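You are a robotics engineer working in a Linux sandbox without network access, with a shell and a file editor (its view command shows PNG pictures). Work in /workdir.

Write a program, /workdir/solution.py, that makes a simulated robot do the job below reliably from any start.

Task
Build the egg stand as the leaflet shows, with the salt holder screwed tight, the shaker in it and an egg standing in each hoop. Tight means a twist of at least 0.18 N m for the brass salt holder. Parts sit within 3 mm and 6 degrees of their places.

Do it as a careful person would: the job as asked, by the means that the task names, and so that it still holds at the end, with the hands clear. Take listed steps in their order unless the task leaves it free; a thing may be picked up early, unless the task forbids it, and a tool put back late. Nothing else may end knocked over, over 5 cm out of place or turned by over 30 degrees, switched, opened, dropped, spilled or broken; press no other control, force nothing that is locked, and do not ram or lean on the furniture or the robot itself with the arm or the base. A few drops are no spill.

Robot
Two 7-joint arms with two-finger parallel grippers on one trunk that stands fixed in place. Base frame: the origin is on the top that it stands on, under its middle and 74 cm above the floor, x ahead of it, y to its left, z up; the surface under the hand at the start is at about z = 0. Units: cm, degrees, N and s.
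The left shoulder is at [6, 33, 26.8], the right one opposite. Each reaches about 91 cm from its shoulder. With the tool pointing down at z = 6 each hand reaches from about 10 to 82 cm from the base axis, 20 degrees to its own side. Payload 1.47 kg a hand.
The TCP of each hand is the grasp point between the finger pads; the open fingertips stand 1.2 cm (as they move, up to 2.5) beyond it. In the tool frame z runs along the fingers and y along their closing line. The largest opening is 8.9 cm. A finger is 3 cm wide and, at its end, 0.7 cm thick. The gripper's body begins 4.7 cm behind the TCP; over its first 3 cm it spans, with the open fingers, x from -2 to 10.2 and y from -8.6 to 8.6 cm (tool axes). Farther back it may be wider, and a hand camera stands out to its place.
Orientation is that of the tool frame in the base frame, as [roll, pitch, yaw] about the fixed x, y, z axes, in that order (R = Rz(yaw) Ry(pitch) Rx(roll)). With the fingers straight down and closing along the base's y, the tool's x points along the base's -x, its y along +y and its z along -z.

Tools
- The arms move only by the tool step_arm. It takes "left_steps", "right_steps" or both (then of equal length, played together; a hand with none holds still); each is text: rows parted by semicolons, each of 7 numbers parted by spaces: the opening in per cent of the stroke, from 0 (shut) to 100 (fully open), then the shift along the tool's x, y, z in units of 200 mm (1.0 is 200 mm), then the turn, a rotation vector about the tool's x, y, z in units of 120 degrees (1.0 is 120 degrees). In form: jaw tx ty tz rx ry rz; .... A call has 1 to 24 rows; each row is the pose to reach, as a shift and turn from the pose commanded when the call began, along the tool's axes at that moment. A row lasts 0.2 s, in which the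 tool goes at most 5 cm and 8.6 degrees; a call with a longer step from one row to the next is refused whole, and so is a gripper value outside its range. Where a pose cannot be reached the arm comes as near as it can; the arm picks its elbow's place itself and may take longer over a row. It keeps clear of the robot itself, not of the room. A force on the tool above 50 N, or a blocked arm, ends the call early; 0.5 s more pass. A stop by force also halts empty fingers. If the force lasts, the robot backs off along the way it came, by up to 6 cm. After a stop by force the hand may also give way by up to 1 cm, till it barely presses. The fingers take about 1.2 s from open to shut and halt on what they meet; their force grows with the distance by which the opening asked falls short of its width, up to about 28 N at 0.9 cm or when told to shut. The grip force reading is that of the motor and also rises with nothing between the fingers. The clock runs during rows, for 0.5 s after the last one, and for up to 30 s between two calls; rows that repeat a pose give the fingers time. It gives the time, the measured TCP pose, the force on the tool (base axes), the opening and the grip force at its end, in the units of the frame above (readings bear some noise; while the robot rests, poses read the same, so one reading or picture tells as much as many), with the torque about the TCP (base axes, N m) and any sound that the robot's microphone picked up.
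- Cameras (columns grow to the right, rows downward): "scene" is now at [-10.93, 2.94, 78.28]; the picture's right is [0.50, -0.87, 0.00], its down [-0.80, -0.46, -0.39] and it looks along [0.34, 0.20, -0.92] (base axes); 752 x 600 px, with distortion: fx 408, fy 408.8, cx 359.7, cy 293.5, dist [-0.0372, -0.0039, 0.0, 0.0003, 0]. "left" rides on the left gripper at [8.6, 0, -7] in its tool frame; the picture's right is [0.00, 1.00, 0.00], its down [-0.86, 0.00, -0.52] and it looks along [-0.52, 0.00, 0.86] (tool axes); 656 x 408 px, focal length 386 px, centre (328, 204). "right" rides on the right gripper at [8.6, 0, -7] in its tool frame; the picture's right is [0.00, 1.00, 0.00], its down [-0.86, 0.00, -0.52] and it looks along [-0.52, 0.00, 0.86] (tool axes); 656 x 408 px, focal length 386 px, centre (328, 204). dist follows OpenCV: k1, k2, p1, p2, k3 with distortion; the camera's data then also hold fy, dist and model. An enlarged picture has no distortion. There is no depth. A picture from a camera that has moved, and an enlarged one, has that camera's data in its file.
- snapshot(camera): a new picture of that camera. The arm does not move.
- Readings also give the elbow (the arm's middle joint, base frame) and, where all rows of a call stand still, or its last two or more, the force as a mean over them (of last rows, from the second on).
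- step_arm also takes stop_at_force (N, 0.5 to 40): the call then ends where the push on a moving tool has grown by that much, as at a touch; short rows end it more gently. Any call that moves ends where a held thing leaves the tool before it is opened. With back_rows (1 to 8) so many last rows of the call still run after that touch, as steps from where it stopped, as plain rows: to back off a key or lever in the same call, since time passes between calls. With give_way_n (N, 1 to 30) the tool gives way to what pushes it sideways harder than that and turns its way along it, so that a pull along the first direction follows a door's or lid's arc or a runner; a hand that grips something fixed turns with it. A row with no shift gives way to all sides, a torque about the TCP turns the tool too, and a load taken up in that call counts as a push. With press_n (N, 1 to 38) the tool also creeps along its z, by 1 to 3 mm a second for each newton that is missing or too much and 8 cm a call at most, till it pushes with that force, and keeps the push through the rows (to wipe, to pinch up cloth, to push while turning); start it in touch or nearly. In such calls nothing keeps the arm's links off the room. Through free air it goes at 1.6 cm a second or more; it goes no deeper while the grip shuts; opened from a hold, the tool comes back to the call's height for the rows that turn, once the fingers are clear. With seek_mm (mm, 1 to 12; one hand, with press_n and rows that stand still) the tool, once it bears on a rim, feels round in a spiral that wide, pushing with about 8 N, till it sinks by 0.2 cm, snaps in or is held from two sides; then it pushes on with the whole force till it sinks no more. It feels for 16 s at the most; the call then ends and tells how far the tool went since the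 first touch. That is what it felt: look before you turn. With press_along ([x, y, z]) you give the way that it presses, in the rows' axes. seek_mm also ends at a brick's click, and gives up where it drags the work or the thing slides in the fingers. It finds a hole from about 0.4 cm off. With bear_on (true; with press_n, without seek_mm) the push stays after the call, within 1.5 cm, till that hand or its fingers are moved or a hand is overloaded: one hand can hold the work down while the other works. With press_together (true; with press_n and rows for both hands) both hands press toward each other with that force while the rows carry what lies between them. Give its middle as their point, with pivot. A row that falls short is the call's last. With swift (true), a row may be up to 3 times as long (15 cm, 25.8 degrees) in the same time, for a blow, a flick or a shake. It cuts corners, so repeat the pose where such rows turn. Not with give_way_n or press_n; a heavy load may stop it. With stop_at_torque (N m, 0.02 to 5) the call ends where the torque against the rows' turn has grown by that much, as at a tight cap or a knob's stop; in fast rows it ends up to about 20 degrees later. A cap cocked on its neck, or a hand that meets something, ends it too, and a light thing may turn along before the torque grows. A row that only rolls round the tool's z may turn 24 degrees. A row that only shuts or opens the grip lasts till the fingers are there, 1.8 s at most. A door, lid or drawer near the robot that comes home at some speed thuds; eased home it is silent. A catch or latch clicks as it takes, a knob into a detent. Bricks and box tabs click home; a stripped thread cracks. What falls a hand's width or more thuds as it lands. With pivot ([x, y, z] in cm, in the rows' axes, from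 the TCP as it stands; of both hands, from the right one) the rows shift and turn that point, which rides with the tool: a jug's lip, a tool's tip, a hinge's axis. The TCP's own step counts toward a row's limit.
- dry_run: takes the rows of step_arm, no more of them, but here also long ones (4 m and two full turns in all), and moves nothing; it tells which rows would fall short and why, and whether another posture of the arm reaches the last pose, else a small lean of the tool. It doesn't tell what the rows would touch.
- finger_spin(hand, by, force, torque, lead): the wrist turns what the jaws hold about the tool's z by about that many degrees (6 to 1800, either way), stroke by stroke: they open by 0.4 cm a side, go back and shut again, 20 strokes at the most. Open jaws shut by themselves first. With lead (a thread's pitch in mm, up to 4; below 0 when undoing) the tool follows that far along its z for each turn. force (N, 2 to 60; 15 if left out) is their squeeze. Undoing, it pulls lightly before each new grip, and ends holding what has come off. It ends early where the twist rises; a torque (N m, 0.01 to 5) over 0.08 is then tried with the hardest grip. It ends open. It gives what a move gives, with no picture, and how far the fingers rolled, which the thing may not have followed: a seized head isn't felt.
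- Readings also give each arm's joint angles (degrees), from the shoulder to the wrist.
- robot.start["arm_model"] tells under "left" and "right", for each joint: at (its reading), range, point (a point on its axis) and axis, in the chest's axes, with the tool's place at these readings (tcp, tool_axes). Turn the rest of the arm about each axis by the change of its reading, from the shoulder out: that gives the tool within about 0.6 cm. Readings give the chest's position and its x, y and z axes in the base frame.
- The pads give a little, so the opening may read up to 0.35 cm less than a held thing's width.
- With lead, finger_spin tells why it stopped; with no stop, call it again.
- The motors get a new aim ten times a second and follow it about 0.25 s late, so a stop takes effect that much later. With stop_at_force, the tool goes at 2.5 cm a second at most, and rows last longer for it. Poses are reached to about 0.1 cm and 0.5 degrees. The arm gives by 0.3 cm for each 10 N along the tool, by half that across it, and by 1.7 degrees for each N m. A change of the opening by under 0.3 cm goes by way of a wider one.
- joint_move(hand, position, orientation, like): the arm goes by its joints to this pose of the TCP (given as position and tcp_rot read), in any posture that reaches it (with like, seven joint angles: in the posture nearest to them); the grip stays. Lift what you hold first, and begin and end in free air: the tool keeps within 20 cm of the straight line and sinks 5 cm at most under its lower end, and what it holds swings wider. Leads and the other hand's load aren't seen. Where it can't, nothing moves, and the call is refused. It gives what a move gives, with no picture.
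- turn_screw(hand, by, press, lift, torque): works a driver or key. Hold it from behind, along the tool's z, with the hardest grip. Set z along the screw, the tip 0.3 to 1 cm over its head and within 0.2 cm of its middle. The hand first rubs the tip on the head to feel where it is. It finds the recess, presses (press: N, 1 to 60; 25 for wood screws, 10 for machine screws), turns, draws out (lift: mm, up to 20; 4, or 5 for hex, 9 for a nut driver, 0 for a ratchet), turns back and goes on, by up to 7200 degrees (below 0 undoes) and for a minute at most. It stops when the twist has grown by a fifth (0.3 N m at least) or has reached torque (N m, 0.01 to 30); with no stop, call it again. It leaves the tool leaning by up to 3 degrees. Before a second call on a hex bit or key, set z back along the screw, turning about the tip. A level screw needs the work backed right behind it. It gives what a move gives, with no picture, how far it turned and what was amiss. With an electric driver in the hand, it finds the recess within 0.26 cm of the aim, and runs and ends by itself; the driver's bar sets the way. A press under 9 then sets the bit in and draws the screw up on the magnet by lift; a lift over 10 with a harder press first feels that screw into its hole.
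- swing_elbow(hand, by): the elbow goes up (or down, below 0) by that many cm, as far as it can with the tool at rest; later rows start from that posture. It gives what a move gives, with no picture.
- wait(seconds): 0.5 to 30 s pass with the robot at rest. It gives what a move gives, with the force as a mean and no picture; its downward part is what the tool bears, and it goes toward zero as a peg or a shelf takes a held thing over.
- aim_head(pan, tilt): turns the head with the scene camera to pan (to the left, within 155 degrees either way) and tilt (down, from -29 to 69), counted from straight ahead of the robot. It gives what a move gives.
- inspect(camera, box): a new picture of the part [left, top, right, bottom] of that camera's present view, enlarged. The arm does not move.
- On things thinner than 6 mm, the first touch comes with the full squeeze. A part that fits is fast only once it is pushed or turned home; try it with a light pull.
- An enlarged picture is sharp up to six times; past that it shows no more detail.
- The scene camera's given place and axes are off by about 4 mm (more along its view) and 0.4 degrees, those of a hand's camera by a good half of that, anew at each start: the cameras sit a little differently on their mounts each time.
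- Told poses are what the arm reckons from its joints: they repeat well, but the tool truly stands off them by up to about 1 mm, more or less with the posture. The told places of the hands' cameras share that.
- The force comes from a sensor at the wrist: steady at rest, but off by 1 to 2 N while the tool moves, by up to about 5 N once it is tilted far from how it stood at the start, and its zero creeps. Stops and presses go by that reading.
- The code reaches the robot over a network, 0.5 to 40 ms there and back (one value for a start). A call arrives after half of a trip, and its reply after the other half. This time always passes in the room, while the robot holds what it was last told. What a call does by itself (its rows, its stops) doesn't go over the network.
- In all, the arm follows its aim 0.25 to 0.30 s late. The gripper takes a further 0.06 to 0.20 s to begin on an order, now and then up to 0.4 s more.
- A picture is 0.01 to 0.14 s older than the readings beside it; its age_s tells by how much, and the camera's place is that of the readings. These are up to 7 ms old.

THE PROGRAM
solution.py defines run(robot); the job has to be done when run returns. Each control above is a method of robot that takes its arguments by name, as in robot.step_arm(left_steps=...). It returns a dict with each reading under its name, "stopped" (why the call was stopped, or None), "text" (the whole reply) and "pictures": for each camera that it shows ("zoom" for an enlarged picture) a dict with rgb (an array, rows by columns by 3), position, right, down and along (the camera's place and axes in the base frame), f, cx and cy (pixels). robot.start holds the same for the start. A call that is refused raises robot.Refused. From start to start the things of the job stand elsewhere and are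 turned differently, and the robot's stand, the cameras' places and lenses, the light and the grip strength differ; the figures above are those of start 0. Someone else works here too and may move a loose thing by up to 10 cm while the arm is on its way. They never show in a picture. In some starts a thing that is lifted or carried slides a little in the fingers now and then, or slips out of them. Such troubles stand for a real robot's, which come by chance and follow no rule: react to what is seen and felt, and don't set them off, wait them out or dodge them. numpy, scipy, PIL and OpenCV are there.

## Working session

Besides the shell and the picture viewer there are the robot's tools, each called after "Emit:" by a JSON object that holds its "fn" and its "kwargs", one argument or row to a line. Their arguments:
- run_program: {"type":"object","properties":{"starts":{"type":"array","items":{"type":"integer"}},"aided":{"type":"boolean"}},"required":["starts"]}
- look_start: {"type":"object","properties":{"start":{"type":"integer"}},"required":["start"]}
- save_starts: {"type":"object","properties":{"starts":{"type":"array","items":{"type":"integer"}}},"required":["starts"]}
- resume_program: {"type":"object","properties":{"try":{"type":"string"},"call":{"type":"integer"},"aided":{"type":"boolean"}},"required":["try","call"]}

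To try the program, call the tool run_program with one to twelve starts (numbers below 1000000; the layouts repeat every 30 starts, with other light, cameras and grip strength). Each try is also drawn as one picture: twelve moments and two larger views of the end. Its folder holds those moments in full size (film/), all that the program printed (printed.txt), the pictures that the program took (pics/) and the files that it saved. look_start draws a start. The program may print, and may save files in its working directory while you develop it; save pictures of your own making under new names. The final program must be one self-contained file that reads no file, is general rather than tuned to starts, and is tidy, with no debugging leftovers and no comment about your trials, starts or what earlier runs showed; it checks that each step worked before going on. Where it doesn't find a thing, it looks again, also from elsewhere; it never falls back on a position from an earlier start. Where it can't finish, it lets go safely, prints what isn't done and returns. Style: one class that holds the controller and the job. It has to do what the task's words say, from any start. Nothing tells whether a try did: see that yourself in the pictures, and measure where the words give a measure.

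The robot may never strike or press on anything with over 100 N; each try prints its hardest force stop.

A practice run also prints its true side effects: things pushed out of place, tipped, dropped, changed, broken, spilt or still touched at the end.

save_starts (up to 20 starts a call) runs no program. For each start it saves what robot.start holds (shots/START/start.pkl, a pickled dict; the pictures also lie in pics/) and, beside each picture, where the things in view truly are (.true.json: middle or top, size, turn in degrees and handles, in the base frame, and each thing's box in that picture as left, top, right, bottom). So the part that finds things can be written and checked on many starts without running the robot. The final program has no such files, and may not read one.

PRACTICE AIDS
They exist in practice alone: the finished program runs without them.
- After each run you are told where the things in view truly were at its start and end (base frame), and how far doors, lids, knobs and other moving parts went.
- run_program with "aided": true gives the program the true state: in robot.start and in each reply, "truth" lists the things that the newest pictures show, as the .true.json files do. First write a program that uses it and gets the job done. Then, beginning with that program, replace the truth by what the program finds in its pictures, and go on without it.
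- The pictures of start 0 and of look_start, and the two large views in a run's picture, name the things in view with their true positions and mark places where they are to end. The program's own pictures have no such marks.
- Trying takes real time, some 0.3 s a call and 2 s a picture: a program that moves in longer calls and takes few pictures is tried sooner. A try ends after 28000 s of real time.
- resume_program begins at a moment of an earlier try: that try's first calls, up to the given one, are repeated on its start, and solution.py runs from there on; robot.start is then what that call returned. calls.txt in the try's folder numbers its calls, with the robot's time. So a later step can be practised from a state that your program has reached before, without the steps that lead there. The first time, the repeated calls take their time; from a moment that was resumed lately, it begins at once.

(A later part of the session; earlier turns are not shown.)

```bash
cd /workdir; cat src/g_job.py src/h_look.py
```

```text
# ---------------------------------------------------------------- the job

# The parts in the leaflet's order: where their undersides go, in the foot's frame, and the height they come in at.
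SPOTS = {"brass stem": [2.2 * UP], "carrier": [5.6 * UP], "black stem": [7.4 * UP], "holder": [12.0 * UP],
         "shaker": [13.7 * UP], "egg": list(HOOP_PLACES + 4.85 * UP)}
ON_ROD = ("brass stem", "carrier", "black stem", "holder")
HOVER = {**dict.fromkeys(ON_ROD, ROD_TOP + 3.0), "shaker": 18.0, "egg": 11.5}
CHECK_HEIGHT = {**dict.fromkeys(ON_ROD, ROD_TOP + 0.6), "shaker": 16.2, "egg": 6.2}
THREADED, THREAD_START = ROD_TOP - 0.5, 12.65       # heights of an underside that is on the rod, and on its thread
THREAD_PITCH_MM, FIRST_TURN = 1.25, 110.0           # the first turn is made without letting go
TIGHT = 0.28                                        # N m
TALL, CLUTTER = 27.0, 2.7                           # heights taken for unknown things far from the parts, and near
GIVE = 0.02                                         # cm that a seat is shifted for each N of sideways push
SURVEY_HEIGHT = 47.0
SURVEY = {"left": [(42, 48, -90), (12, 60, -90), (42, 18, -90), (18, 14, -60)],
          "right": [(18, -12, 60), (42, -6, 90), (40, -36, 90)]}
SWIVELS = np.array([0.0, 35.0, -35.0, 70.0, -70.0])
# Shifts of the tool (outward from its shoulder, sideways, up) by which a way may begin and end.
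RETREATS = np.array([(0, 0, 5), (0, 0, 11), (0, 0, 18), (0, 0, 27), (8, 0, 3), (8, 0, 12), (-8, 0, 12), (-8, 0, 22),
                     (12, 0, 27), (-16, 0, 30)], float)
JOINT_SWEEP = np.array([0.6, 0.6, 0.4, 0.5, 0.2, 0.2, 0.1])


class EggStandBuilder:
    """Drives the two arms, one at a time, and builds the stand. A step that fails raises RuntimeError."""

    def __init__(self, robot):
        self.robot = robot
        self.now = dict(robot.start)
        chest = np.array(self.now["chest position"], float)
        self.arms = [Record(name=hand, chain=arm_chain(self.now["arm_model"][hand], chest), mount=np.zeros(6),
                            wood=None, opening=FULL_OPENING, aim=None, held=None, unloaded=None, puts=0, way_out=[],
                            parked=False, rest=np.array(self.now[f"{hand}_joint angles"], float)) for hand in HANDS]
        self.leaflet = None
        self.stand = None
        self.fitted = []        # parts on the stand, in the foot's frame
        self.loose = []         # parts still to be fitted
        self.tight = False
        self.doubt = None       # a place that needs another look
        self.refuted = []       # sightings that a close look did not bear out
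        self.shunned = []       # tool poses that did not work out
        self.surveys = 0
        self.detours = 0        # times that the part in work was set down on the table
        self.tall = np.zeros(MAP.shape[:2], bool)
        self.to_tall = np.zeros(MAP.shape[:2])
        self.to_clutter = np.zeros(MAP.shape[:2])

    # ------------------------------------------------------------ moving

    def call(self, arm, control, **arguments):
        """Uses one control of the robot and checks that nothing slipped; gives why it stopped early, or None."""
        reply = getattr(self.robot, control)(**arguments)
        self.now.update(reply)
        if arm.held is not None and self.reading(arm, "width") < arm.opening + 0.12:
            lost, arm.held, arm.aim = from_frame(arm.held, *self.pose(arm)), None, None
            self.doubt = lost.origin
            raise RuntimeError(f"the {lost.kind} slipped out of the fingers")
        return reply["stopped"]

    def reading(self, arm, name):
        return np.array(self.now[f"{arm.name}_{name}"], float)

    def pose(self, arm):
        axes = Rotation.from_euler("xyz", self.reading(arm, "tcp_rot"), degrees=True).as_matrix()
        return self.reading(arm, "position"), axes

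    def felt(self, arm):
        """The force on a resting tool."""
        self.call(arm, "wait", seconds=0.5)
        return self.reading(arm, "mean force")

    def other(self, arm):
        return self.arms[arm is self.arms[0]]

    def aim(self, arm):
        """The pose last commanded, or the measured one where the arm did not get there."""
        tcp, tool = self.pose(arm)
        if arm.aim is None or np.linalg.norm(arm.aim[0] - tcp) > 0.5 or np.trace(arm.aim[1].T @ tool) < 2.998:
            arm.aim = (tcp, tool)
        return arm.aim

    def rows(self, arm, places, tool, step):
        """Rows for straight moves through places, turning to tool on the first leg; and the pose of each."""
        start, axes = self.aim(arm)
        twist = np.zeros(3) if tool is None else Rotation.from_matrix(axes.T @ tool).as_rotvec(degrees=True)
        rows = [np.zeros(6)]
        for place in np.atleast_2d(places):
            leg = np.concatenate([axes.T @ (place - start), twist]) - rows[-1]
            count = max(1, math.ceil(max(np.linalg.norm(leg[:3]) / step, np.linalg.norm(leg[3:]) / 5)))
            rows += list(rows[-1] + np.linspace(0, leg, count + 1)[1:])
        jaw = 100 * arm.opening / FULL_OPENING
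        texts = [" ".join(f"{v:.6f}" for v in (jaw, *row[:3] / 20, *row[3:] / 120)) for row in rows[1:]]
        return texts, [(start + axes @ row[:3], axes @ turn(row[3:])) for row in rows[1:]]

    def glide(self, arm, places, tool=None, step=2.0, **limits):
        """Moves in straight lines through places; tells whether it got there without a stop."""
        for place in np.atleast_2d(places):
            while True:
                rows, poses = self.rows(arm, place, tool, step)
                stopped = self.call(arm, "step_arm", **{f"{arm.name}_steps": "; ".join(rows[:24])}, **limits)
                arm.aim = None if stopped else poses[:24][-1]
                if stopped or np.linalg.norm(self.pose(arm)[0] - arm.aim[0]) > 1.0:
                    return False
                if len(rows) <= 24:
                    break
        return True

    def set_jaws(self, arm, opening):
        arm.opening = min(opening, FULL_OPENING)
        row = f"{100 * arm.opening / FULL_OPENING:.5f} 0 0 0 0 0 0"
        self.call(arm, "step_arm", **{f"{arm.name}_steps": "; ".join([row] * 3)})

    def can_glide(self, arm, places, tool):
        rows = "; ".join(self.rows(arm, places, tool, 4.0)[0])
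        return "fall short" not in self.robot.dry_run(**{f"{arm.name}_steps": rows})["text"]

    def withdraw(self, arm):
        """Goes back up the way that the hand came down."""
        while arm.way_out:
            if arm.way_out[0][2] > self.pose(arm)[0][2]:
                self.glide(arm, arm.way_out[0])
            del arm.way_out[0]

    # ------------------------------------------------------------ keeping clear

    def on_stand(self):
        return [from_frame(thing, self.stand.origin, self.stand.axes) for thing in self.fitted]

    def things(self):
        return self.loose + ([] if self.stand is None else [self.stand] + self.on_stand())

    def room_gap(self, arm, balls, ignore=None):
        """Least distance from the balls of each pose to all that stands about, the other arm at rest included."""
        columns = robot_columns() + [c for thing in self.things() if thing is not ignore for c in thing_columns(thing)]
        gap = column_gap(balls, columns)
        if self.leaflet is not None:
            gap = np.minimum(gap, leaflet_gap(balls, self.leaflet) - 1.0)
        cells, z, radius = map_cell(balls), balls[..., 2], balls[..., 3]
        tall = np.hypot(self.to_tall[cells], (z - TALL).clip(0)) - radius
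        low = np.minimum(np.hypot(self.to_clutter[cells], (z - CLUTTER).clip(0)), z - 0.3) - radius
        low = np.where(radius > 0.9, low, 99.0)     # the fingers may go in among low things
        tcp, tool, joints, _ = forward(self.other(arm).chain, self.other(arm).rest)
        other_arm = np.concatenate([link_balls(joints), placed(BODY_BALLS[8:], tcp, tool)], 1)
        return np.min([gap, tall.min(1), low.min(1), gap_between(balls, other_arm) - 2.0], 0)

    def arm_gap(self, arm, postures):
        """Least distance from the links to the room, and from the hand to its own upper arm."""
        tcp, tool, joints, _ = forward(arm.chain, postures)
        links = link_balls(joints)
        own = gap_between(np.concatenate([placed(BODY_BALLS[8:], tcp, tool), links[:, -1:]], 1), links[:, :3])
        return np.minimum(self.room_gap(arm, links[:, 3:]), own)

    def rate(self, arm, paths, tools, opening, ignore=None):
        """The cost of each straight path of the tool (inf if it can't be done), and the best posture to begin it."""
        count, stops = paths.shape[:2]
        balls = placed(hand_balls(opening), paths.reshape(-1, 3), np.repeat(tools, stops, 0))
        gap = self.room_gap(arm, balls, ignore).reshape(count, stops).min(1)
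        costs, postures = np.full(count, np.inf), np.zeros((count, 7))
        free = np.flatnonzero(gap > 0.0)
        if len(free) == 0:
            return costs, postures
        index, swivel = np.repeat(free, len(SWIVELS)), np.tile(SWIVELS, len(free))
        first, good = postures_for(arm.chain, paths[index, 0], tools[index], swivel)
        last, also = inverse(arm.chain, paths[index, -1], tools[index], first, rounds=10)
        link_gap = np.minimum(self.arm_gap(arm, first), self.arm_gap(arm, last))
        room = np.minimum(joint_room(arm.chain, first), joint_room(arm.chain, last))
        stretch = np.maximum(first[:, 3], last[:, 3])
        cost = (0.5 / (gap[index].clip(0, 2.0) + 0.1) + ramp(link_gap, 5.0, 0.0) + 2 * ramp(room, 25.0, 3.0)
                + 2 * ramp(stretch, 135.0, 165.0) + np.abs(swivel) / 140
                + np.abs(first - self.reading(arm, "joint angles")).max(1) / 900)
        cost[~good | ~also | (link_gap < 0.0) | (room < 3.0) | (np.abs(last - first).max(1) > 60.0)] = np.inf
        best = cost.reshape(-1, len(SWIVELS)).argmin(1) + len(SWIVELS) * np.arange(len(free))
        costs[free], postures[free] = cost[best], first[best]
        for name, tcp, tool in self.shunned:
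            near = (np.linalg.norm(paths[:, -1] - tcp, axis=1) < 3.0) & (np.einsum("nij,ij->n", tools, tool) > 2.85)
            costs += 3.0 * near * (name == arm.name)
        return costs, postures

    def way_is_clear(self, arm, way, widening=0.05):
        """Whether the arm keeps clear while its joints go evenly through these postures.

        The room asked for is that at the way's ends, and grows by widening for each cm from them.
        """
        legs = [np.linspace(a, b, 2 + int(np.abs(b - a) @ JOINT_SWEEP)) for a, b in zip(way, way[1:])]
        postures = np.concatenate(legs)
        tcp, tool, _, _ = forward(arm.chain, postures)
        balls = hand_balls(float(self.reading(arm, "width")))
        if arm.held is not None:
            balls = np.concatenate([balls, thing_balls(arm.held)])
        balls = placed(balls, tcp, tool)
        gap = np.minimum(self.room_gap(arm, balls), self.arm_gap(arm, postures) + 1.0)
        gone = np.append(0.0, np.cumsum(np.linalg.norm(np.diff(balls[..., :3], axis=0), axis=-1).max(1)))
        wanted = np.minimum(min(gap[0], 1.5) + widening * gone, min(gap[-1], 1.5) + widening * (gone[-1] - gone))
        return bool(np.all(gap > np.minimum(wanted - 0.3, 2.0)))

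    def retreats(self, arm, posture):
        """The clear ways of one step from a posture, each with its length, and that of no step."""
        vias, usable = shifted_postures(arm.chain, posture, RETREATS)
        return [(0.0, [])] + [(np.linalg.norm(shift), [via]) for shift, via in zip(RETREATS[usable], vias[usable])
                              if self.way_is_clear(arm, [posture, via])]

    def find_way(self, arm, goal):
        """Postures that lead to goal, as low and direct as is clear; None if there is no way."""
        start = self.reading(arm, "joint angles")
        if self.way_is_clear(arm, [start, goal]):
            return [start, goal]
        ups, downs = (self.retreats(arm, posture) for posture in (start, goal))
        for _, vias in sorted(((a + b, up + down) for a, up in ups for b, down in downs), key=lambda way: way[0]):
            if self.way_is_clear(arm, [start, *vias, goal]):
                return [start, *vias, goal]
        return self.explore(arm, start, goal)

    def explore(self, arm, start, goal):
        """Grows ways from both ends by steps of chance, mostly upward, till two of them can be joined."""
        chance, trees = np.random.default_rng(len(self.shunned)), ([[start]], [[goal]])
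        for _ in range(250):
            side = int(len(trees[0]) * chance.uniform(0.5, 2.0) > len(trees[1]))
            way = trees[side][chance.integers(len(trees[side]))]
            toward = (trees[1 - side][0][0] - way[-1]) * chance.uniform(0.0, 0.5, 7) * (len(way) > 1)
            shift = chance.uniform([-10.0, -10.0, 0.0], [10.0, 10.0, 16.0], (1, 3))
            (via,), (usable,) = shifted_postures(arm.chain, way[-1] + toward, shift)
            if usable and self.way_is_clear(arm, [*way, via], 0.015):
                trees[side].append([*way, via])
                for rest in sorted(trees[1 - side], key=lambda rest: np.abs(rest[-1] - via) @ JOINT_SWEEP)[:2]:
                    whole = [*way, via, *rest[::-1]][::1 - 2 * side]
                    if self.way_is_clear(arm, [via, rest[-1]]) and self.way_is_clear(arm, whole, 0.015):
                        return whole
        return None

    def travel(self, arm, goal, tcp, tool):
        """Goes by the joints to a pose, in the posture goal; tells whether it got there."""
        way = self.find_way(arm, goal)
        if way is None:
            return False
        arm.parked = False
        legs = [np.linspace(a, b, 2 + int(np.abs(b - a)[:6].max() / 60))[1:] for a, b in zip(way, way[1:])]
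        postures = np.concatenate(legs)
        places, frames, _, _ = forward(arm.chain, postures)
        places[-1], frames[-1] = tcp, tool
        for place, frame, posture in zip(places, frames, postures):
            try:
                if self.call(arm, "joint_move", hand=arm.name, position=place.tolist(), like=posture.tolist(),
                             orientation=Rotation.from_matrix(frame).as_euler("xyz", degrees=True).tolist()):
                    arm.aim = None
                    return False
            except self.robot.Refused:
                return False
            arm.aim = (place, frame)
        return True

    def go_to_any(self, arm, tcps, tools, costs, postures):
        """Goes to the cheapest of some rated poses that it can; gives its index, or None if none is reached."""
        costs = costs.copy()
        for _ in range(5):
            best = int(np.argmin(costs))
            if not np.isfinite(costs[best]):
                break
            if self.travel(arm, postures[best], tcps[best], tools[best]):
                return best
            costs += 3.0 * (np.abs(postures - postures[best]).max(1) < 35.0)
            costs[best] = np.inf
        return None
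< truncated lines 265-267 >
... of some poses, each with an extra cost; gives its index, or None."""
        costs, postures = self.rate(arm, tcps[:, None], tools, float(self.reading(arm, "width")))
        return self.go_to_any(arm, tcps, tools, costs + extra, postures)

    def park(self, arm):
        """Takes an arm out of the way, high up at its own side."""
        if not arm.parked:
            side = SIDE[arm.name]
            places = np.array([[21.0, side * 75, 40.0], [26.0, side * 70, 44.0], [18.0, side * 68, 48.0]])
            tools = tool_axes(side * np.array([-20.0, -40.0, -90.0]))
            if self.reach_any(arm, places, tools, np.array([0, 2, 3])) is None:
                raise RuntimeError(f"the {arm.name} arm finds no way out")
            arm.parked, arm.rest = True, self.reading(arm, "joint angles")

    # ------------------------------------------------------------ looking

    def picture(self, arm, around=None, radius=0.0):
        """A new picture of a hand's camera, enlarged to radius around a place if one is given."""
        tcp, tool = self.pose(arm)
        if around is None:
            picture = self.robot.snapshot(camera=arm.name)["pictures"][arm.name]
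        else:
            camera = Record(eye=tcp + tool @ CAMERA_PLACE, axes=tool @ CAMERA_AXES, f=CAMERA_FOCAL,
                            centre=CAMERA_SIZE / 2)
            share = 2 * radius * CAMERA_FOCAL / np.linalg.norm(around - camera.eye) / CAMERA_SIZE[1]
            size = CAMERA_SIZE * np.clip(share, 0.25, 1.0)
            corner = np.clip(project(camera, around) - size / 2, 0, CAMERA_SIZE - size)
            box = [int(round(v)) for v in (*corner, *corner + size)]
            picture = self.robot.inspect(camera=arm.name, box=box)["pictures"]["zoom"]
        view = make_view(picture, tcp, tool, float(self.reading(arm, "width")), arm.mount)
        view.arm = arm
        if arm.wood is not None:
            paint(view, arm.wood)
        return view

    def clear_picture(self, arm, *zoom):
        """A new picture, without what lies behind the held thing."""
        view = self.picture(arm, *zoom)
        return view if arm.held is None else past(view, thing_balls(from_frame(arm.held, view.tcp, view.tool)))

    def views_of(self, target, distance, tilts, count=3, arms=None, radius=None):
        """Pictures of a place from several sides, enlarged to radius if one is given."""
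        tools = tool_axes(*(a.ravel() for a in np.meshgrid(np.arange(0.0, 360.0, 15.0), tilts)))
        ways, views = tools @ CAMERA_AXES[:, 2], []
        tcps = target - distance * ways - tools @ CAMERA_PLACE
        lines = target - ways[:, None] * np.linspace(6.0, distance, 10)[:, None]
        lines = np.concatenate([lines, np.full((*lines.shape[:2], 1), 0.8)], -1)
        for arm in arms or sorted(self.arms, key=lambda a: a.parked):
            if len(views) >= min(count, 2) or self.other(arm).held is not None:
                break
            self.park(self.other(arm))
            hidden = self.room_gap(arm, lines) < 0.0
            while len(views) < count:
                apart = np.min([np.full(len(ways), 50.0)] + [angle_between(ways, target - v.eye) for v in views], 0)
                costs = np.where(apart < 12.0, np.inf, (50.0 - apart) / 5 + 5 * hidden)
                if self.reach_any(arm, tcps, tools, costs) is None:
                    break
                views.append(self.clear_picture(arm, *(() if radius is None else (target, radius))))
        if not views:
            raise RuntimeError("no hand can look at the place")
        return views

    def overview(self):
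        """Pictures of the whole table from above, from other places each time."""
        views, aside = [], 7.0 * heading(137.0 * self.surveys) * (self.surveys > 0)
        self.surveys += 1
        for arm in sorted(self.arms, key=lambda a: a.parked):
            self.park(self.other(arm))
            if arm.opening < FULL_OPENING:
                self.set_jaws(arm, FULL_OPENING)
            taken = []
            for x, y, yaw in SURVEY[arm.name]:
                tools = tool_axes(yaw + np.array([0.0, 15.0, -15.0]), 31.0)
                tcps = aside + [x, y, SURVEY_HEIGHT] - tools @ CAMERA_PLACE
                if self.reach_any(arm, tcps, tools, np.array([0, 3, 3])) is not None:
                    taken.append(self.picture(arm))
            if arm.wood is None and taken:
                arm.wood = table_colour(taken)
                for view in taken:
                    paint(view, arm.wood)
            views += taken
        return views

    def get_bearings(self):
        """Finds the foot and the leaflet, maps the table, puts the cameras right and notes the parts."""
        for arm in self.arms:
            self.glide(arm, self.pose(arm)[0] * [1, 1, 0] + 40.0 * UP, step=4.0)
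            arm.rest = self.reading(arm, "joint angles")
        views, feet = [], []
        while self.leaflet is None:
            if self.surveys == 3:
                raise RuntimeError("the foot and its leaflet are not to be seen")
            views += self.overview()
            feet = [foot for foot in find_things(views, ["foot"], None) if foot.score > 0.55]
            self.leaflet = find_leaflet(views, feet[0].origin) if feet else None
        self.stand = feet[0]
        self.note_things(views)
        self.map_table(views)
        for arm in sorted(self.arms, key=lambda a: a.parked):
            self.calibrate(arm)
        for view in views:
            set_mount(view, view.arm.mount)
        self.note_things(views)
        if self.unseen():
            self.survey(views)

    def calibrate(self, arm):
        """Finds how a hand's camera sits on its mount, from pictures of the foot all round."""
        for _ in range(3):
            views = self.views_of(self.stand.origin + 11.7 * UP, 16.7, [0.0], arms=[arm])
            origin, support = self.stand.origin, 0.0
            for reach in (1.5, 0.4):
                origin, _, support = fit_shape(views, PARTS["foot"].bodies, origin, self.stand.axes,
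                                               [1, 1, 0.02, 0, 0, 0], reach, mount=arm.mount)
            if support > 0.7 and len(views) > 1:
                self.stand.origin = origin
                return
            arm.mount[:] = 0.0
            self.find_stand(self.views_of(self.stand.origin, 40.0, [15.0, 31.0], arms=[arm]))
        print(f"The {arm.name} camera could not be checked against the foot.")

    def map_table(self, views):
        """Notes where other things stand on the table; those away from the job's parts are taken to be tall."""
        bare, seen = bare_table(views)
        covered = (bare < 0.5) | ~seen
        self.to_clutter = MAP_CELL * ndimage.distance_transform_edt(
            ~ndimage.binary_opening(covered & ~self.near_parts(1.5), iterations=2))
        back, side, _ = np.moveaxis((MAP - self.leaflet.origin) @ self.leaflet.axes, -1, 0)
        covered &= (back < -3.0) | (np.abs(side) > LEAFLET_WIDTH / 2 + 12.0)
        covered &= flat_distance(MAP[..., None, :], np.vstack([SHOULDERS, np.zeros(3)])).min(-1) > 13.0
        self.tall = covered & (MAP[..., 0] > -6.0)
        self.clear_tall()

    def near_parts(self, reach):
        """Where the map is within reach of some part of the job."""
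        return np.any([flat_distance(MAP, middle_of(t)) < PARTS[t.kind].radius + reach for t in self.things()], 0)

    def clear_tall(self):
        """Takes what lies near the job's parts off the map of tall things."""
        self.tall = ndimage.binary_opening(self.tall & ~self.near_parts(14.0), iterations=8)
        self.to_tall = np.full(MAP.shape[:2], 99.0)
        if self.tall.any():
            self.to_tall = MAP_CELL * ndimage.distance_transform_edt(~self.tall)

    def wanted(self, kind):
        """How many parts of a kind are not on the stand yet."""
        return len(SPOTS[kind]) - sum(thing.kind == kind for thing in self.fitted)

    def unseen(self):
        """Whether some part is neither on the stand, nor in a hand, nor known to lie about."""
        known = [thing.kind for thing in self.loose + [arm.held for arm in self.arms] if thing is not None]
        return any(known.count(kind) < self.wanted(kind) for kind in SPOTS)

    def note_things(self, views, kept=(), least=0.3):
        """Renews the list of loose parts from some views, besides those kept."""
        for view in views:
            blank_out(view, [thing for thing in self.on_stand() if thing.kind != "carrier"])
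        found = find_things(views, [kind for kind in SPOTS if self.wanted(kind)], self.leaflet)
        for thing in found:
            thing.score *= 0.8 ** sum(other.kind == thing.kind and overlap(thing, other) for other in self.refuted)
        found = [thing for thing in found if thing.score > least and not any(overlap(thing, other) for other in kept)]
        self.loose = []
        for thing in sorted([*kept, *found], key=lambda thing: -thing.score):
            if thing.score > 0.65 or sum(other.kind == thing.kind for other in self.loose) < self.wanted(thing.kind):
                self.loose.append(thing)

    def survey(self, views=()):
        """Looks over the whole table again."""
        views = [*views, *self.overview()]
        self.find_stand(views)
        self.note_things(views, [thing for thing in self.loose if middle_of(thing)[2] > 5.0])
        self.clear_tall()

    def look_again(self, kind):
        """Looks from several sides at the place in doubt, and over the table if a part stays unseen."""
        place, self.doubt = self.doubt * [1, 1, 0], None
        holding = any(arm.held is not None for arm in self.arms)
        views = self.views_of(place, 38.0, [10.0, 20.0, 31.0])
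        if flat_distance(place, self.stand.origin) < 20.0 and self.find_stand(views) and not holding:
            self.loose = [thing for thing in self.loose if middle_of(thing)[2] < 5.0]
            for seat in self.seats(kind):
                self.review(views, kind, seat.spot)
        if not holding:
            kept = [t for t in self.loose if flat_distance(middle_of(t), place) > 14.0 or middle_of(t)[2] > 5.0]
            self.note_things(views, kept, least=0.55)
            self.clear_tall()
            if self.unseen():
                self.survey()

    def stand_bodies(self):
        """The foot and all that is on it, as bodies in the foot's frame."""
        return PARTS["foot"].bodies + [Record(**{**vars(body), "at": body.at + thing.origin})
                                       for thing in self.fitted for body in PARTS[thing.kind].bodies]

    def fit_stand(self, views, origin):
        """Notes how the stand stands near origin, if the views bear it out; tells whether they do."""
        bodies, spin = self.stand_bodies(), 3.0 * (self.wanted("carrier") == 0)
        spread, origin = [0.3, 0.3, 0.08, 0, 0, spin], origin * [1, 1, 0]
        fit = fit_shape(views, bodies, origin, self.stand.axes, spread, 0.35)
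        if fit[2] < 0.65:
            twists = np.arange(-27.0, 30.0, 6.0)[:, None] * UP if spin else [np.zeros(3)]
            moved_fit = search_shape(views, bodies, origin, self.stand.axes, twists, 1.5, spread)
            fit = max(fit, moved_fit, key=lambda f: f[2])
        if fit[2] > 0.45:
            self.stand.origin, self.stand.axes = fit[:2]
        return fit[2] > 0.45

    def find_stand(self, views):
        """Finds the stand in views from some way off, even if it has been moved; tells whether it did."""
        views = sorted(views, key=lambda view: angle_between(self.stand.origin - view.eye, view.axes[:, 2]))[:3]
        if self.fit_stand(views, self.stand.origin):
            return True
        for view in views:
            shift, _ = best_shift(view, PARTS["foot"].bodies[:1], self.stand.origin, self.stand.axes, 11.0)
            if self.fit_stand(views, on_level(view, project(view, self.stand.origin) + shift, 0.0)):
                return True
        return False

    def check_stand(self, view):
        """Makes sure in a close view that the stand is still about where it was."""
        if view.arm.held is not None:
            view = past(view, thing_balls(from_frame(view.arm.held, view.tcp, view.tool)))
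        if not self.fit_stand([view], self.stand.origin):
            self.doubt = self.stand.origin
            raise RuntimeError("the stand is not where it was")

    def check_grip(self, arm, view):
        """Finds how the held thing sits in the fingers now; tells whether the view shows it."""
        fit = fit_in_hand(view, from_frame(arm.held, view.tcp, view.tool))
        if fit[2] > 0.4:
            arm.held = in_frame(Record(kind=arm.held.kind, origin=fit[0], axes=fit[1]), view.tcp, view.tool)
        return fit[2] > 0.4

    def check_height(self, arm, view):
        """Finds how high a held part is that the rod keeps from moving any other way."""
        held = from_frame(arm.held, view.tcp, view.tool)
        shape, spread = ([view], PARTS[held.kind].bodies, held.origin, held.axes), [0.03, 0.03, 0.3, 0, 0, 0]
        fit, slid = fit_shape(*shape, spread, 0.3), search_shape(*shape, [np.zeros(3)], 1.0, spread)
        fit = slid if slid[2] > fit[2] + 0.03 else fit
        if fit[2] > 0.5:
            arm.held.origin = arm.held.origin + (fit[0][2] - held.origin[2]) * view.tool[2]

    def review(self, views, kind, spot):
        """Looks for a part at a spot of the stand and notes it as fitted, or as loose if it sits badly."""
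        due = Record(kind=kind, origin=self.stand.origin + self.stand.axes @ spot, axes=self.stand.axes)
        hiding = [] if kind in ON_ROD else [thing for thing in self.on_stand() if thing.kind not in ON_ROD[:2]]
        views = [past(view, [ball for thing in hiding for ball in thing_balls(thing)]) for view in views]
        bodies = PARTS[kind].bodies
        lean = {"egg": 8.0, "shaker": 2.0, "holder": 2.0}.get(kind, 0.0)
        spread = [0.15, 0.15, 0.3, lean, lean, 3.0 * (kind == "carrier")]
        fit = fit_shape(views, bodies, due.origin, due.axes, spread, 0.5, pivot=2.0)
        if kind == "carrier" and fit[2] < 0.65:
            twists = np.arange(-27.0, 30.0, 6.0)[:, None] * UP
            fit = max(fit, search_shape(views, bodies, due.origin, due.axes, twists, 0.3, spread), key=lambda f: f[2])
        seen = Record(kind=kind, origin=fit[0], axes=fit[1], support=fit[2], studied=len(views) > 1)
        seen.score = math.sqrt(seen.support) * float(likeness(views, seen, apart=False)[0])
        shows = seen.score > 0.4 and seen.support > (0.75 if kind == "egg" and len(views) == 1 else 0.4)
        sits = np.linalg.norm(middle_of(seen) - middle_of(due)) < 0.3 and tilt_of(seen) < 4.0
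        if shows and sits and (kind != "holder" or self.tight):
            if kind == "carrier":
                self.stand.axes = seen.axes
            self.fitted.append(Record(kind=kind, origin=spot, axes=np.eye(3)))
        elif shows and kind in ("egg", "shaker", "holder"):
            self.loose.append(seen)
        return seen
```

```bash
cd /workdir; cat src/i_work.py
```

```text
    # ------------------------------------------------------------ planning

    def seats(self, kind, leaving=None):
        """The free places on the stand for a part of this kind; that of the part leaving counts as free."""
        taken = [thing.origin for thing in self.on_stand() + self.loose if thing.kind == kind and thing is not leaving]
        seats = [Record(place=self.stand.origin + self.stand.axes @ spot, hover=HOVER[kind], spot=spot)
                 for spot in SPOTS[kind]]
        return [seat for seat in seats if all(np.linalg.norm(seat.place - origin) > 3.0 for origin in taken)]

    def table_seats(self, kind):
        """Some bare places on the table to set a part down on, with room round them and handy for both arms."""
        gaps = [flat_distance(MAP, middle_of(thing)) - PARTS[thing.kind].radius - 3.0 * (thing is self.stand)
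                for thing in self.things()]
        room = np.min([self.to_clutter, self.to_tall - 6.0, *gaps], 0) - PARTS[kind].radius
        handy = (MAP[..., 0] > 16.0) & (MAP[..., 0] < 48.0) & (np.abs(MAP[..., 1]) < 58.0) & (room > 2.0)
        score = handy * (20.0 + room.clip(0, 7.0) - np.abs(MAP[..., 1]) / 8 - np.abs(MAP[..., 0] - 30.0) / 5)
        return [Record(place=place, hover=7.0, spot=None) for _, place in peaks(score, 1.0, 4.0, 5)]

    def rate_placing(self, arm, held, seat):
        """Ways to lower a held thing onto a seat, each from a pose that shows it: paths, tools, costs, postures."""
        held = bearing_frame(held, seat)
        tools = upright_frames(held, bearing(self.stand.axes[:, 0]))
        heights = np.linspace(seat.hover - seat.place[2], 0.0, 6)
        paths = (seat.place - tools @ held.origin)[:, None] + heights[:, None] * UP
        target = np.array([*seat.place[:2], ROD_TOP - 1.0 if seat.hover > ROD_TOP else seat.place[2]])
        paths = np.concatenate([(paths[:, 0] + aimed_shift(paths[:, 0], tools, target))[:, None], paths], 1)
        costs, postures = self.rate(arm, paths, tools, GRIPS[held.kind].width + RELEASE)
        if held.kind == "holder" and seat.spot is not None:
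            costs += 5.0 * ramp(roll_room(arm.chain, postures), FIRST_TURN + 15.0, 30.0)
        return paths, tools, costs, postures

    def grips(self, thing, suits):
        """All ways to grip a thing that are in reach and that suit, the easiest first."""
        options = []
        for pose in [thing] + [flipped(thing)] * ("stem" in thing.kind and tilt_of(thing) > 60.0):
            tools = grip_frames(pose)
            paths = approach_paths(grip_places(pose, tools), tools)
            helds = [in_frame(pose, path[-1], tool) for path, tool in zip(paths, tools)]
            good = np.flatnonzero([suits(held) for held in helds])
            for arm, (margin, extra) in product(self.arms, OPENINGS) if len(good) else ():
                opening = GRIPS[thing.kind].width + margin
                costs, postures = self.rate(arm, paths[good], tools[good], opening, ignore=thing)
                costs += angle_between(-tools[good, :, 2], UP) / 30 + ramp(tools[good, 2, 0], 0.0, -0.5) / 2
                options += [Record(arm=arm, thing=thing, pose=pose, held=helds[i], path=paths[i], tool=tools[i],
                                   opening=opening, posture=posture, cost=cost + extra + 0.4 * arm.parked)
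                            for i, cost, posture in zip(good, costs, postures) if np.isfinite(cost)]
        return sorted(options, key=lambda option: option.cost)

    def plan(self, thing, seats, suits):
        """The best way to take a thing so that it can be put on one of the seats, or None."""
        best, placing = None, {}
        for option in self.grips(thing, suits) if seats else ():
            if best is not None and option.cost + 0.3 > best.cost:
                break
            key = (option.arm.name, *np.round(8 * option.held.axes[:, 2]))
            if key not in placing:
                placing[key] = min(self.rate_placing(option.arm, option.held, seat)[2].min() for seat in seats)
            option.cost += placing[key] + min(steepness(option.held), 90.0) / 90
            if np.isfinite(option.cost) and (best is None or option.cost < best.cost):
                best = option
        return best

    def plan_shove(self, thing):
        """The best way to push a thing on the table to where a hand has more room, or None."""
        ways, arm = heading(np.arange(0.0, 360.0, 15.0)), self.arms[0]
        shifts = np.linspace(0.0, SHOVE + 1.0, 5)[:, None, None, None] * np.pad(ways, ((0, 0), (0, 1)))[:, None]
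        gaps = np.array([self.room_gap(arm, thing_balls(thing) + [0, 0, 0.5, 0] + shift, thing) for shift in shifts])
        cramped = -self.room_gap(arm, [*middle_of(thing)[:2], 9.5, 9.0] + shifts[-1], thing)
        free = np.flatnonzero(gaps.min(0) > gaps[0] - 0.3)
        if len(free) == 0 or middle_of(thing)[2] > 3.5 or (thing.studied and thing.score < 0.6):
            return None
        paths, tools, index = shove_paths(thing, ways[free])
        extra = 10.0 + cramped[free][index] + 2.0 * np.abs(np.sum(ways[free][index] * tools[:, :, 0], 1))
        extra[self.to_clutter[map_cell(paths[:, 4:])].min(1) < 2.0] = np.inf
        plans = [Record(arm=arm, thing=thing, pose=thing, held=None, path=path, tool=tool, opening=SHUT,
                        posture=posture, cost=cost + more) for arm in self.arms for path, tool, more, cost, posture
                 in zip(paths, tools, extra, *self.rate(arm, paths, tools, SHUT, ignore=thing)) if cost + more < np.inf]
        return min(plans, key=lambda plan: plan.cost, default=None)

    def urgency(self, thing):
        """How soon a part should be taken: one that sits badly first, then those that the stand may come to block."""
        if middle_of(thing)[2] > 5.0:
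            return 9.0
        return 3.0 * float(ramp(flat_distance(thing.origin, self.stand.origin), 19.0, 14.0)) * (thing.kind == "egg")

    def choose(self, kind):
        """A plan for a part of this kind: to the stand if that is easy, else to a better place on the table."""
        things = sorted((t for t in self.loose if t.kind == kind), key=lambda t: -t.score - self.urgency(t))
        if not things:
            self.survey()
            raise RuntimeError(f"the {kind} was not to be seen")
        plans = []
        for thing in things:
            plans += filter(None, [self.plan(thing, self.seats(kind, thing), grip_suits)])
            if plans and plans[-1].cost < 5.0 + self.urgency(plans[-1].thing):
                return plans[-1]
        for thing in things if all(plan.cost > 9.0 + 3.0 * self.detours for plan in plans) else ():
            plan = self.plan(thing, self.table_seats(kind), lambda held: can_stand(held) or tilt_of(thing) > 120.0)
            if plan is not None:
                plan.cost += 4.0
                plans.append(plan)
                break
        if all(plan.cost > 14.0 for plan in plans):
            plans += filter(None, map(self.plan_shove, things))
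        if not plans:
            self.refute(things[0], "can't be taken where it was seen")
        return min(plans, key=lambda plan: plan.cost)

    # ------------------------------------------------------------ picking

    def refute(self, thing, why="is not where it was seen"):
        """Drops a sighting and asks for another look at its place."""
        self.loose = [other for other in self.loose if other is not thing]
        self.refuted.append(thing)
        self.doubt = middle_of(thing)
        raise RuntimeError(f"the {thing.kind} {why}")

    def study(self, thing):
        """Finds from close by how a thing lies or leans."""
        views = self.views_of(middle_of(thing), 19.0, [-15.0, 0.0, 15.0], radius=PARTS[thing.kind].radius + 2.5)
        seen = examine(views, thing)
        if seen.score < 0.4:
            self.refute(thing)
        vars(thing).update(vars(seen), studied=True)

    def sight(self, view, plan):
        """Compares a thing with the plan in a close view and notes what differs; tells whether the plan holds."""
        thing = plan.thing
        fits = [settle([view], plan.pose, 0.45), locate([view], [plan.pose])]
        seen = max(filter(None, fits), key=lambda fit: fit.score)
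        if seen.score < 0.4:
            self.refute(thing)
        stayed = np.linalg.norm(middle_of(seen) - middle_of(thing)) < 0.8
        plain = seen.support > 0.65 and tilt_of(seen) < 1.0
        if plain and thing.kind == "egg":
            free = settle([view], seen, 0.3, free=True)
            plain = tilt_of(free) < 8.0 or free.support < seen.support
        vars(thing).update(vars(seen), studied=thing.studied and stayed)
        if not (plain or thing.studied):
            self.study(thing)
            return False
        return stayed

    def fetch(self, kind):
        """Takes a part of this kind in hand, or learns what it needs to try again."""
        plan = self.choose(kind)
        arm, thing = plan.arm, plan.thing
        if not thing.studied and (tilt_of(thing) > 1.0 or plan.held is None):
            self.study(thing)
            return
        self.park(self.other(arm))
        self.set_jaws(arm, plan.opening)
        self.shunned.append((arm.name, plan.path[-1], plan.tool))
        if not self.travel(arm, plan.posture, plan.path[0], plan.tool):
            return
        if plan.held is None:
            self.shove(arm, thing, plan.path, plan.tool)
            return
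        del self.shunned[-1]
        tool_on_thing = plan.pose.axes.T @ plan.tool
        if self.sight(self.picture(arm), plan):
            self.grasp(arm, thing, thing.axes @ tool_on_thing)

    def shove(self, arm, thing, path, tool):
        """Goes down beside a thing that can't be gripped where it is, and pushes it slowly along the table."""
        if not self.can_glide(arm, path, tool):
            return
        top, near, beside, end = path[[0, 3, 4, -1]]
        arm.way_out, self.doubt = [near, top], middle_of(thing) + (end - beside) / 2
        if not self.glide(arm, [near, beside], tool, step=0.5, stop_at_force=5.0):
            raise RuntimeError(f"the hand met something beside the {thing.kind}")
        self.glide(arm, end, step=0.3, stop_at_force=5.0)
        self.glide(arm, beside, step=1.0)
        self.withdraw(arm)

    def grasp(self, arm, thing, tool):
        """Goes down to a thing from over it, closes the fingers on it and lifts it."""
        grip, opening = GRIPS[thing.kind], arm.opening
        path = approach_paths(grip_places(thing, tool[None]), tool[None])[0]
        self.shunned.append((arm.name, path[-1], tool))
        if not self.can_glide(arm, path, tool):
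            return
        self.glide(arm, path[0], tool)
        arm.way_out, self.doubt = [path[-2], path[0]], middle_of(thing)
        if not self.glide(arm, path[-2:], tool, step=0.5, stop_at_force=5.0):
            if np.linalg.norm(self.pose(arm)[0] - path[-1]) > 0.5:
                raise RuntimeError(f"the hand met something on its way to the {thing.kind}")
            self.glide(arm, self.pose(arm)[0] + 0.1 * UP)
        del self.shunned[-1]
        held = in_frame(thing, *self.pose(arm))
        if thing.kind == "holder" and on_rod(thing, self.stand):
            self.unscrew(arm)
        self.set_jaws(arm, grip.width - grip.squeeze)
        if not arm.opening + 0.2 < self.reading(arm, "width") < grip.width + 0.4:
            self.set_jaws(arm, opening)
            raise RuntimeError(f"the fingers did not close on the {thing.kind}")
        held.origin[1] -= (held.origin + grip.at * held.axes[:, 2])[1]
        arm.held, arm.puts, self.doubt = held, 0, None
        self.loose = [other for other in self.loose if other is not thing]
        if not self.glide(arm, self.pose(arm)[0] + 1.5 * UP, step=0.5, stop_at_force=8.0) and self.now["stopped"]:
            self.glide(arm, path[-1], step=0.5, stop_at_force=8.0)
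            self.doubt = middle_of(self.release(arm))
            raise RuntimeError(f"the {thing.kind} is held fast")
        self.withdraw(arm)

    # ------------------------------------------------------------ placing

    def carry(self, arm, seats):
        """Brings the held thing over one of some seats; gives that seat and the way down, or None.

        Of several hoops it likes those best that the other arm would find hard.
        """
        rated = [self.rate_placing(arm, arm.held, seat) for seat in seats]
        for seat, (_, _, costs, _) in zip(seats, rated):
            if len(seats) > 1 and seat.spot is not None:
                costs -= 0.6 * min(self.rate_placing(self.other(arm), arm.held, seat)[2].min(), 5.0)
        paths, tools, costs, postures = (np.concatenate(column) for column in zip(*rated))
        best = self.go_to_any(arm, paths[:, 0], tools, costs, postures)
        if best is None:
            self.shunned += [(arm.name, paths[i, -1], tools[i]) for i in np.argsort(costs)[:5] if np.isfinite(costs[i])]
            return None
        return seats[best * len(seats) // len(paths)], paths[best]

    def lower(self, arm, seat, height, step, force):
        """Brings the held thing upright over a seat, its underside to height; tells whether it met nothing."""
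        held, tool = bearing_frame(arm.held, seat), self.aim(arm)[1]
        tool = shortest_turn(tool @ held.axes[:, 2], UP) @ tool
        return self.glide(arm, [*seat.place[:2], height] - tool @ held.origin, tool, step, stop_at_force=force)

    def underside(self, arm, seat):
        return from_frame(bearing_frame(arm.held, seat), *self.pose(arm)).origin[2]

    def come_over(self, arm, seat, height):
        """Brings the held thing over a seat and down to height, checks its grip there and notes the force at rest."""
        arm.way_out = [self.pose(arm)[0] + 2.0 * UP]
        clear = self.lower(arm, seat, seat.hover, 1.0, 6.0)
        arm.way_out.insert(0, self.pose(arm)[0])
        clear = clear and self.lower(arm, seat, height, 0.5, 5.0)
        self.check_grip(arm, self.picture(arm))
        if not (clear and self.lower(arm, seat, height, 0.2, 5.0)):
            raise RuntimeError(f"the hand met something while it brought the {arm.held.kind}")
        arm.unloaded = self.felt(arm)

    def give_way(self, arm, seat, nudge=0.0):
        """Shifts a seat along the sideways push that the hand feels: as far as the arm is bent, and a nudge more."""
        push = (self.felt(arm) - arm.unloaded) * [1, 1, 0]
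        force = np.linalg.norm(push)
        seat.place = seat.place + unit(push) * (GIVE * min(force, 5.0) + nudge * ramp(force, 0.2, 0.6))

    def ease_down(self, arm, seat, height, enough, step, force):
        """Lowers toward height till the underside is below enough; after a touch it gives way and tries again."""
        for again in range(6):
            self.lower(arm, seat, height, step, force * (1 + again / 4))
            if self.underside(arm, seat) < enough:
                return
            self.give_way(arm, seat, 0.04 if arm.held.kind in ON_ROD else 0.08)
            if seat.spot is not None and arm.held.kind in ON_ROD and self.underside(arm, seat) < THREADED:
                self.check_height(arm, self.picture(arm))
            else:
                self.check_grip(arm, self.picture(arm))
            if self.underside(arm, seat) < enough:
                return
            self.lower(arm, seat, self.underside(arm, seat) + 0.08, 0.1, 10.0)
        raise RuntimeError(f"the {arm.held.kind} does not go down")

    def release(self, arm):
        """Lets go; gives the thing as it was left."""
        thing, arm.held = from_frame(arm.held, *self.pose(arm)), None
        self.set_jaws(arm, GRIPS[thing.kind].width + RELEASE)
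        return thing

    def put(self, arm):
        """Puts the held part on the stand, or on the table if its grip is of no use for that."""
        kind, planned, seats = arm.held.kind, arm.held, self.seats(arm.held.kind)
        arm.puts += 1
        way = self.carry(arm, seats) if seats and arm.puts <= 3 and grip_suits(planned) else None
        view = None if way is None else self.picture(arm)
        if view is None or not self.check_grip(arm, view):
            self.set_down(arm)
            return
        seat, path = way
        self.check_stand(view)
        expected, seat.place = seat.place, self.stand.origin + self.stand.axes @ seat.spot
        slid = angle_between(planned.axes[:, 2], arm.held.axes[:, 2]) > 4.0 or not grip_suits(arm.held)
        if slid or np.linalg.norm(seat.place - expected) > 0.6:
            return
        self.shunned.append((arm.name, path[-1], view.tool))
        if not self.can_glide(arm, path[1:], view.tool):
            return
        self.come_over(arm, seat, CHECK_HEIGHT[kind])
        self.seat_part(arm, seat)
        del self.shunned[-1]
        self.withdraw(arm)
        self.doubt, views = self.stand.origin, [self.picture(arm)]
        self.fit_stand(views, self.stand.origin)
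        if not self.confirm(views, kind, seat.spot):
            raise RuntimeError(f"the {kind} is not in its place")
        self.doubt = None

    def seat_part(self, arm, seat):
        """Takes the held part from just over its seat all the way home, and lets go."""
        kind, home = arm.held.kind, seat.place[2]
        if not grip_suits(arm.held):
            raise RuntimeError(f"the {kind} has slid in the fingers")
        if kind == "holder":
            self.ease_down(arm, seat, home, THREAD_START, 0.08, 3.0)
            self.start_thread(arm)
            self.screw(arm)
            return
        if kind in ON_ROD:
            self.ease_down(arm, seat, THREADED - 0.4, THREADED, 0.1, 6.0)
            self.give_way(arm, seat)
        if kind != "egg":
            self.ease_down(arm, seat, home + 0.6, home + 0.9, 0.4, 10.0 if kind in ON_ROD else 6.0)
        self.ease_down(arm, seat, home - 0.5, home + 0.3, 0.08, 5.0 if kind in ON_ROD else 2.0)
        left = self.release(arm)
        if kind == "carrier":
            self.stand.axes = turn(bearing(left.axes[:, 0]) * UP)

    def start_thread(self, arm):
        """Gives the holder its first turn under a light push, and tries with a light pull that it has caught."""
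        tcp, tool = self.aim(arm)
        angle = min(FIRST_TURN, roll_room(arm.chain, self.reading(arm, "joint angles")) - 5.0)
        self.glide(arm, tcp, turn(-angle * UP) @ tool, press_n=4.0, pivot=arm.held.origin.tolist())
        arm.aim, seated = None, self.pose(arm)[0]
        self.glide(arm, seated + 0.4 * UP, step=0.05, stop_at_force=8.0)
        if self.pose(arm)[0][2] > seated[2] + 0.15:
            raise RuntimeError("the holder does not catch on its thread")

    def screw(self, arm):
        """Takes a new grip right on the holder's axis, and turns it down till the wrist feels that it is tight."""
        (tcp, tool), axis = self.pose(arm), self.release(arm).origin
        arm.aim, stopped = None, None
        self.glide(arm, [*axis[:2], tcp[2]], shortest_turn(tool[:, 2], -UP) @ tool)
        for _ in range(6):
            stopped = self.call(arm, "finger_spin", hand=arm.name, by=720, lead=THREAD_PITCH_MM, torque=TIGHT, force=15)
            if stopped:
                break
        self.tight = "torque asked for" in (stopped or "")
        arm.aim, arm.opening = None, float(self.reading(arm, "width"))

    def unscrew(self, arm):
        """Undoes a holder that went on badly."""
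        self.tight = False
        for _ in range(3):
            if self.call(arm, "finger_spin", hand=arm.name, by=-900, lead=-THREAD_PITCH_MM, torque=1.0, force=25):
                break
        arm.aim = None

    def confirm(self, views, kind, spot):
        """Reviews a part on the stand, from close by if the views leave a doubt; tells whether it is there."""
        count, loose = len(self.fitted), list(self.loose)
        seen = self.review(views, kind, spot)
        if len(self.fitted) == count:
            try:
                self.loose = loose + [seen]
                views = self.views_of(middle_of(seen), 19.0, [-15.0, 0.0])
            finally:
                self.loose = list(loose)
            self.fit_stand(views, self.stand.origin)
            self.review(views, kind, spot)
        return len(self.fitted) > count or len(self.loose) > len(loose)

    def set_down(self, arm):
        """Stands or lays the held thing on a bare place of the table."""
        seats = self.table_seats(arm.held.kind)
        way = self.carry(arm, seats) if seats else None
        if way is None:
            raise RuntimeError(f"there is no room to set the {arm.held.kind} down")
        self.detours += 1
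        doubt = 0.0 if self.check_grip(arm, self.picture(arm)) else 2.0
        self.come_over(arm, way[0], 1.5 + doubt)
        self.ease_down(arm, way[0], -0.6 - doubt, 0.4 + doubt, 0.1, 2.0)
        thing = self.release(arm)
        if tilt_of(thing) < 20.0:
            thing = resting_poses(thing.kind, middle_of(thing), bearing(thing.axes[:, 0]))[0]
        self.loose.append(Record(**vars(thing), score=1.0, studied=False))
        self.withdraw(arm)

    # ------------------------------------------------------------ the whole job

    def install(self, kind):
        """Brings one more part of this kind to the stand, trying again after whatever goes wrong."""
        wanted, setbacks, self.detours = self.wanted(kind), 0, 0
        for _ in range(40):
            try:
                for arm in self.arms:
                    self.withdraw(arm)
                holding = [arm for arm in self.arms if arm.held is not None]
                if self.doubt is not None:
                    self.look_again(kind)
                elif holding:
                    self.put(holding[0])
                else:
                    self.fetch(kind)
            except (RuntimeError, self.robot.Refused) as setback:
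                print(f"Setback: {setback}.")
                setbacks += 1
            if self.wanted(kind) < wanted:
                return
            if setbacks > 10:
                break
        raise RuntimeError(f"the {kind} could not be fitted")

    def inspect_stand(self):
        """Looks at the finished stand from all sides, and takes off the list what does not sit well."""
        views = self.views_of(self.stand.origin + 9.0 * UP, 25.0, [-15.0, 0.0], count=4)
        self.find_stand(views)
        for thing in [thing for thing in self.fitted if thing.kind not in ON_ROD]:
            self.fitted = [other for other in self.fitted if other is not thing]
            if not self.confirm(views, thing.kind, thing.origin):
                self.doubt = self.stand.origin

    def let_go(self):
        """Leaves both hands empty and out of the way."""
        for arm in sorted(self.arms, key=lambda a: a.parked):
            for step in (self.withdraw, self.set_down, self.lay_down, self.withdraw, self.park):
                try:
                    if arm.held is not None or step in (self.withdraw, self.park):
                        step(arm)
                except (RuntimeError, self.robot.Refused) as setback:
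                    print(f"Setback: {setback}.")

    def lay_down(self, arm):
        """Lowers the held thing where it is till it rests on something, and lets go."""
        tcp = self.pose(arm)[0]
        arm.way_out = [tcp + 2.0 * UP]
        self.glide(arm, tcp * [1, 1, 0], step=0.3, stop_at_force=4.0)
        self.release(arm)

    def build(self):
        """Does the whole job, and prints how far it got."""
        try:
            self.get_bearings()
            for _ in range(4):
                for kind in SPOTS:
                    while self.wanted(kind):
                        self.install(kind)
                self.inspect_stand()
                if not any(self.wanted(kind) for kind in SPOTS):
                    break
        except (RuntimeError, self.robot.Refused) as reason:
            print(f"Giving up: {reason}.")
        self.let_go()
        left = [f"{self.wanted(kind)} x {kind}" for kind in SPOTS if self.wanted(kind)]
        print(f"Not fitted: {', '.join(left)}." if left else "The egg stand is built.")


def run(robot):
    EggStandBuilder(robot).build()
```

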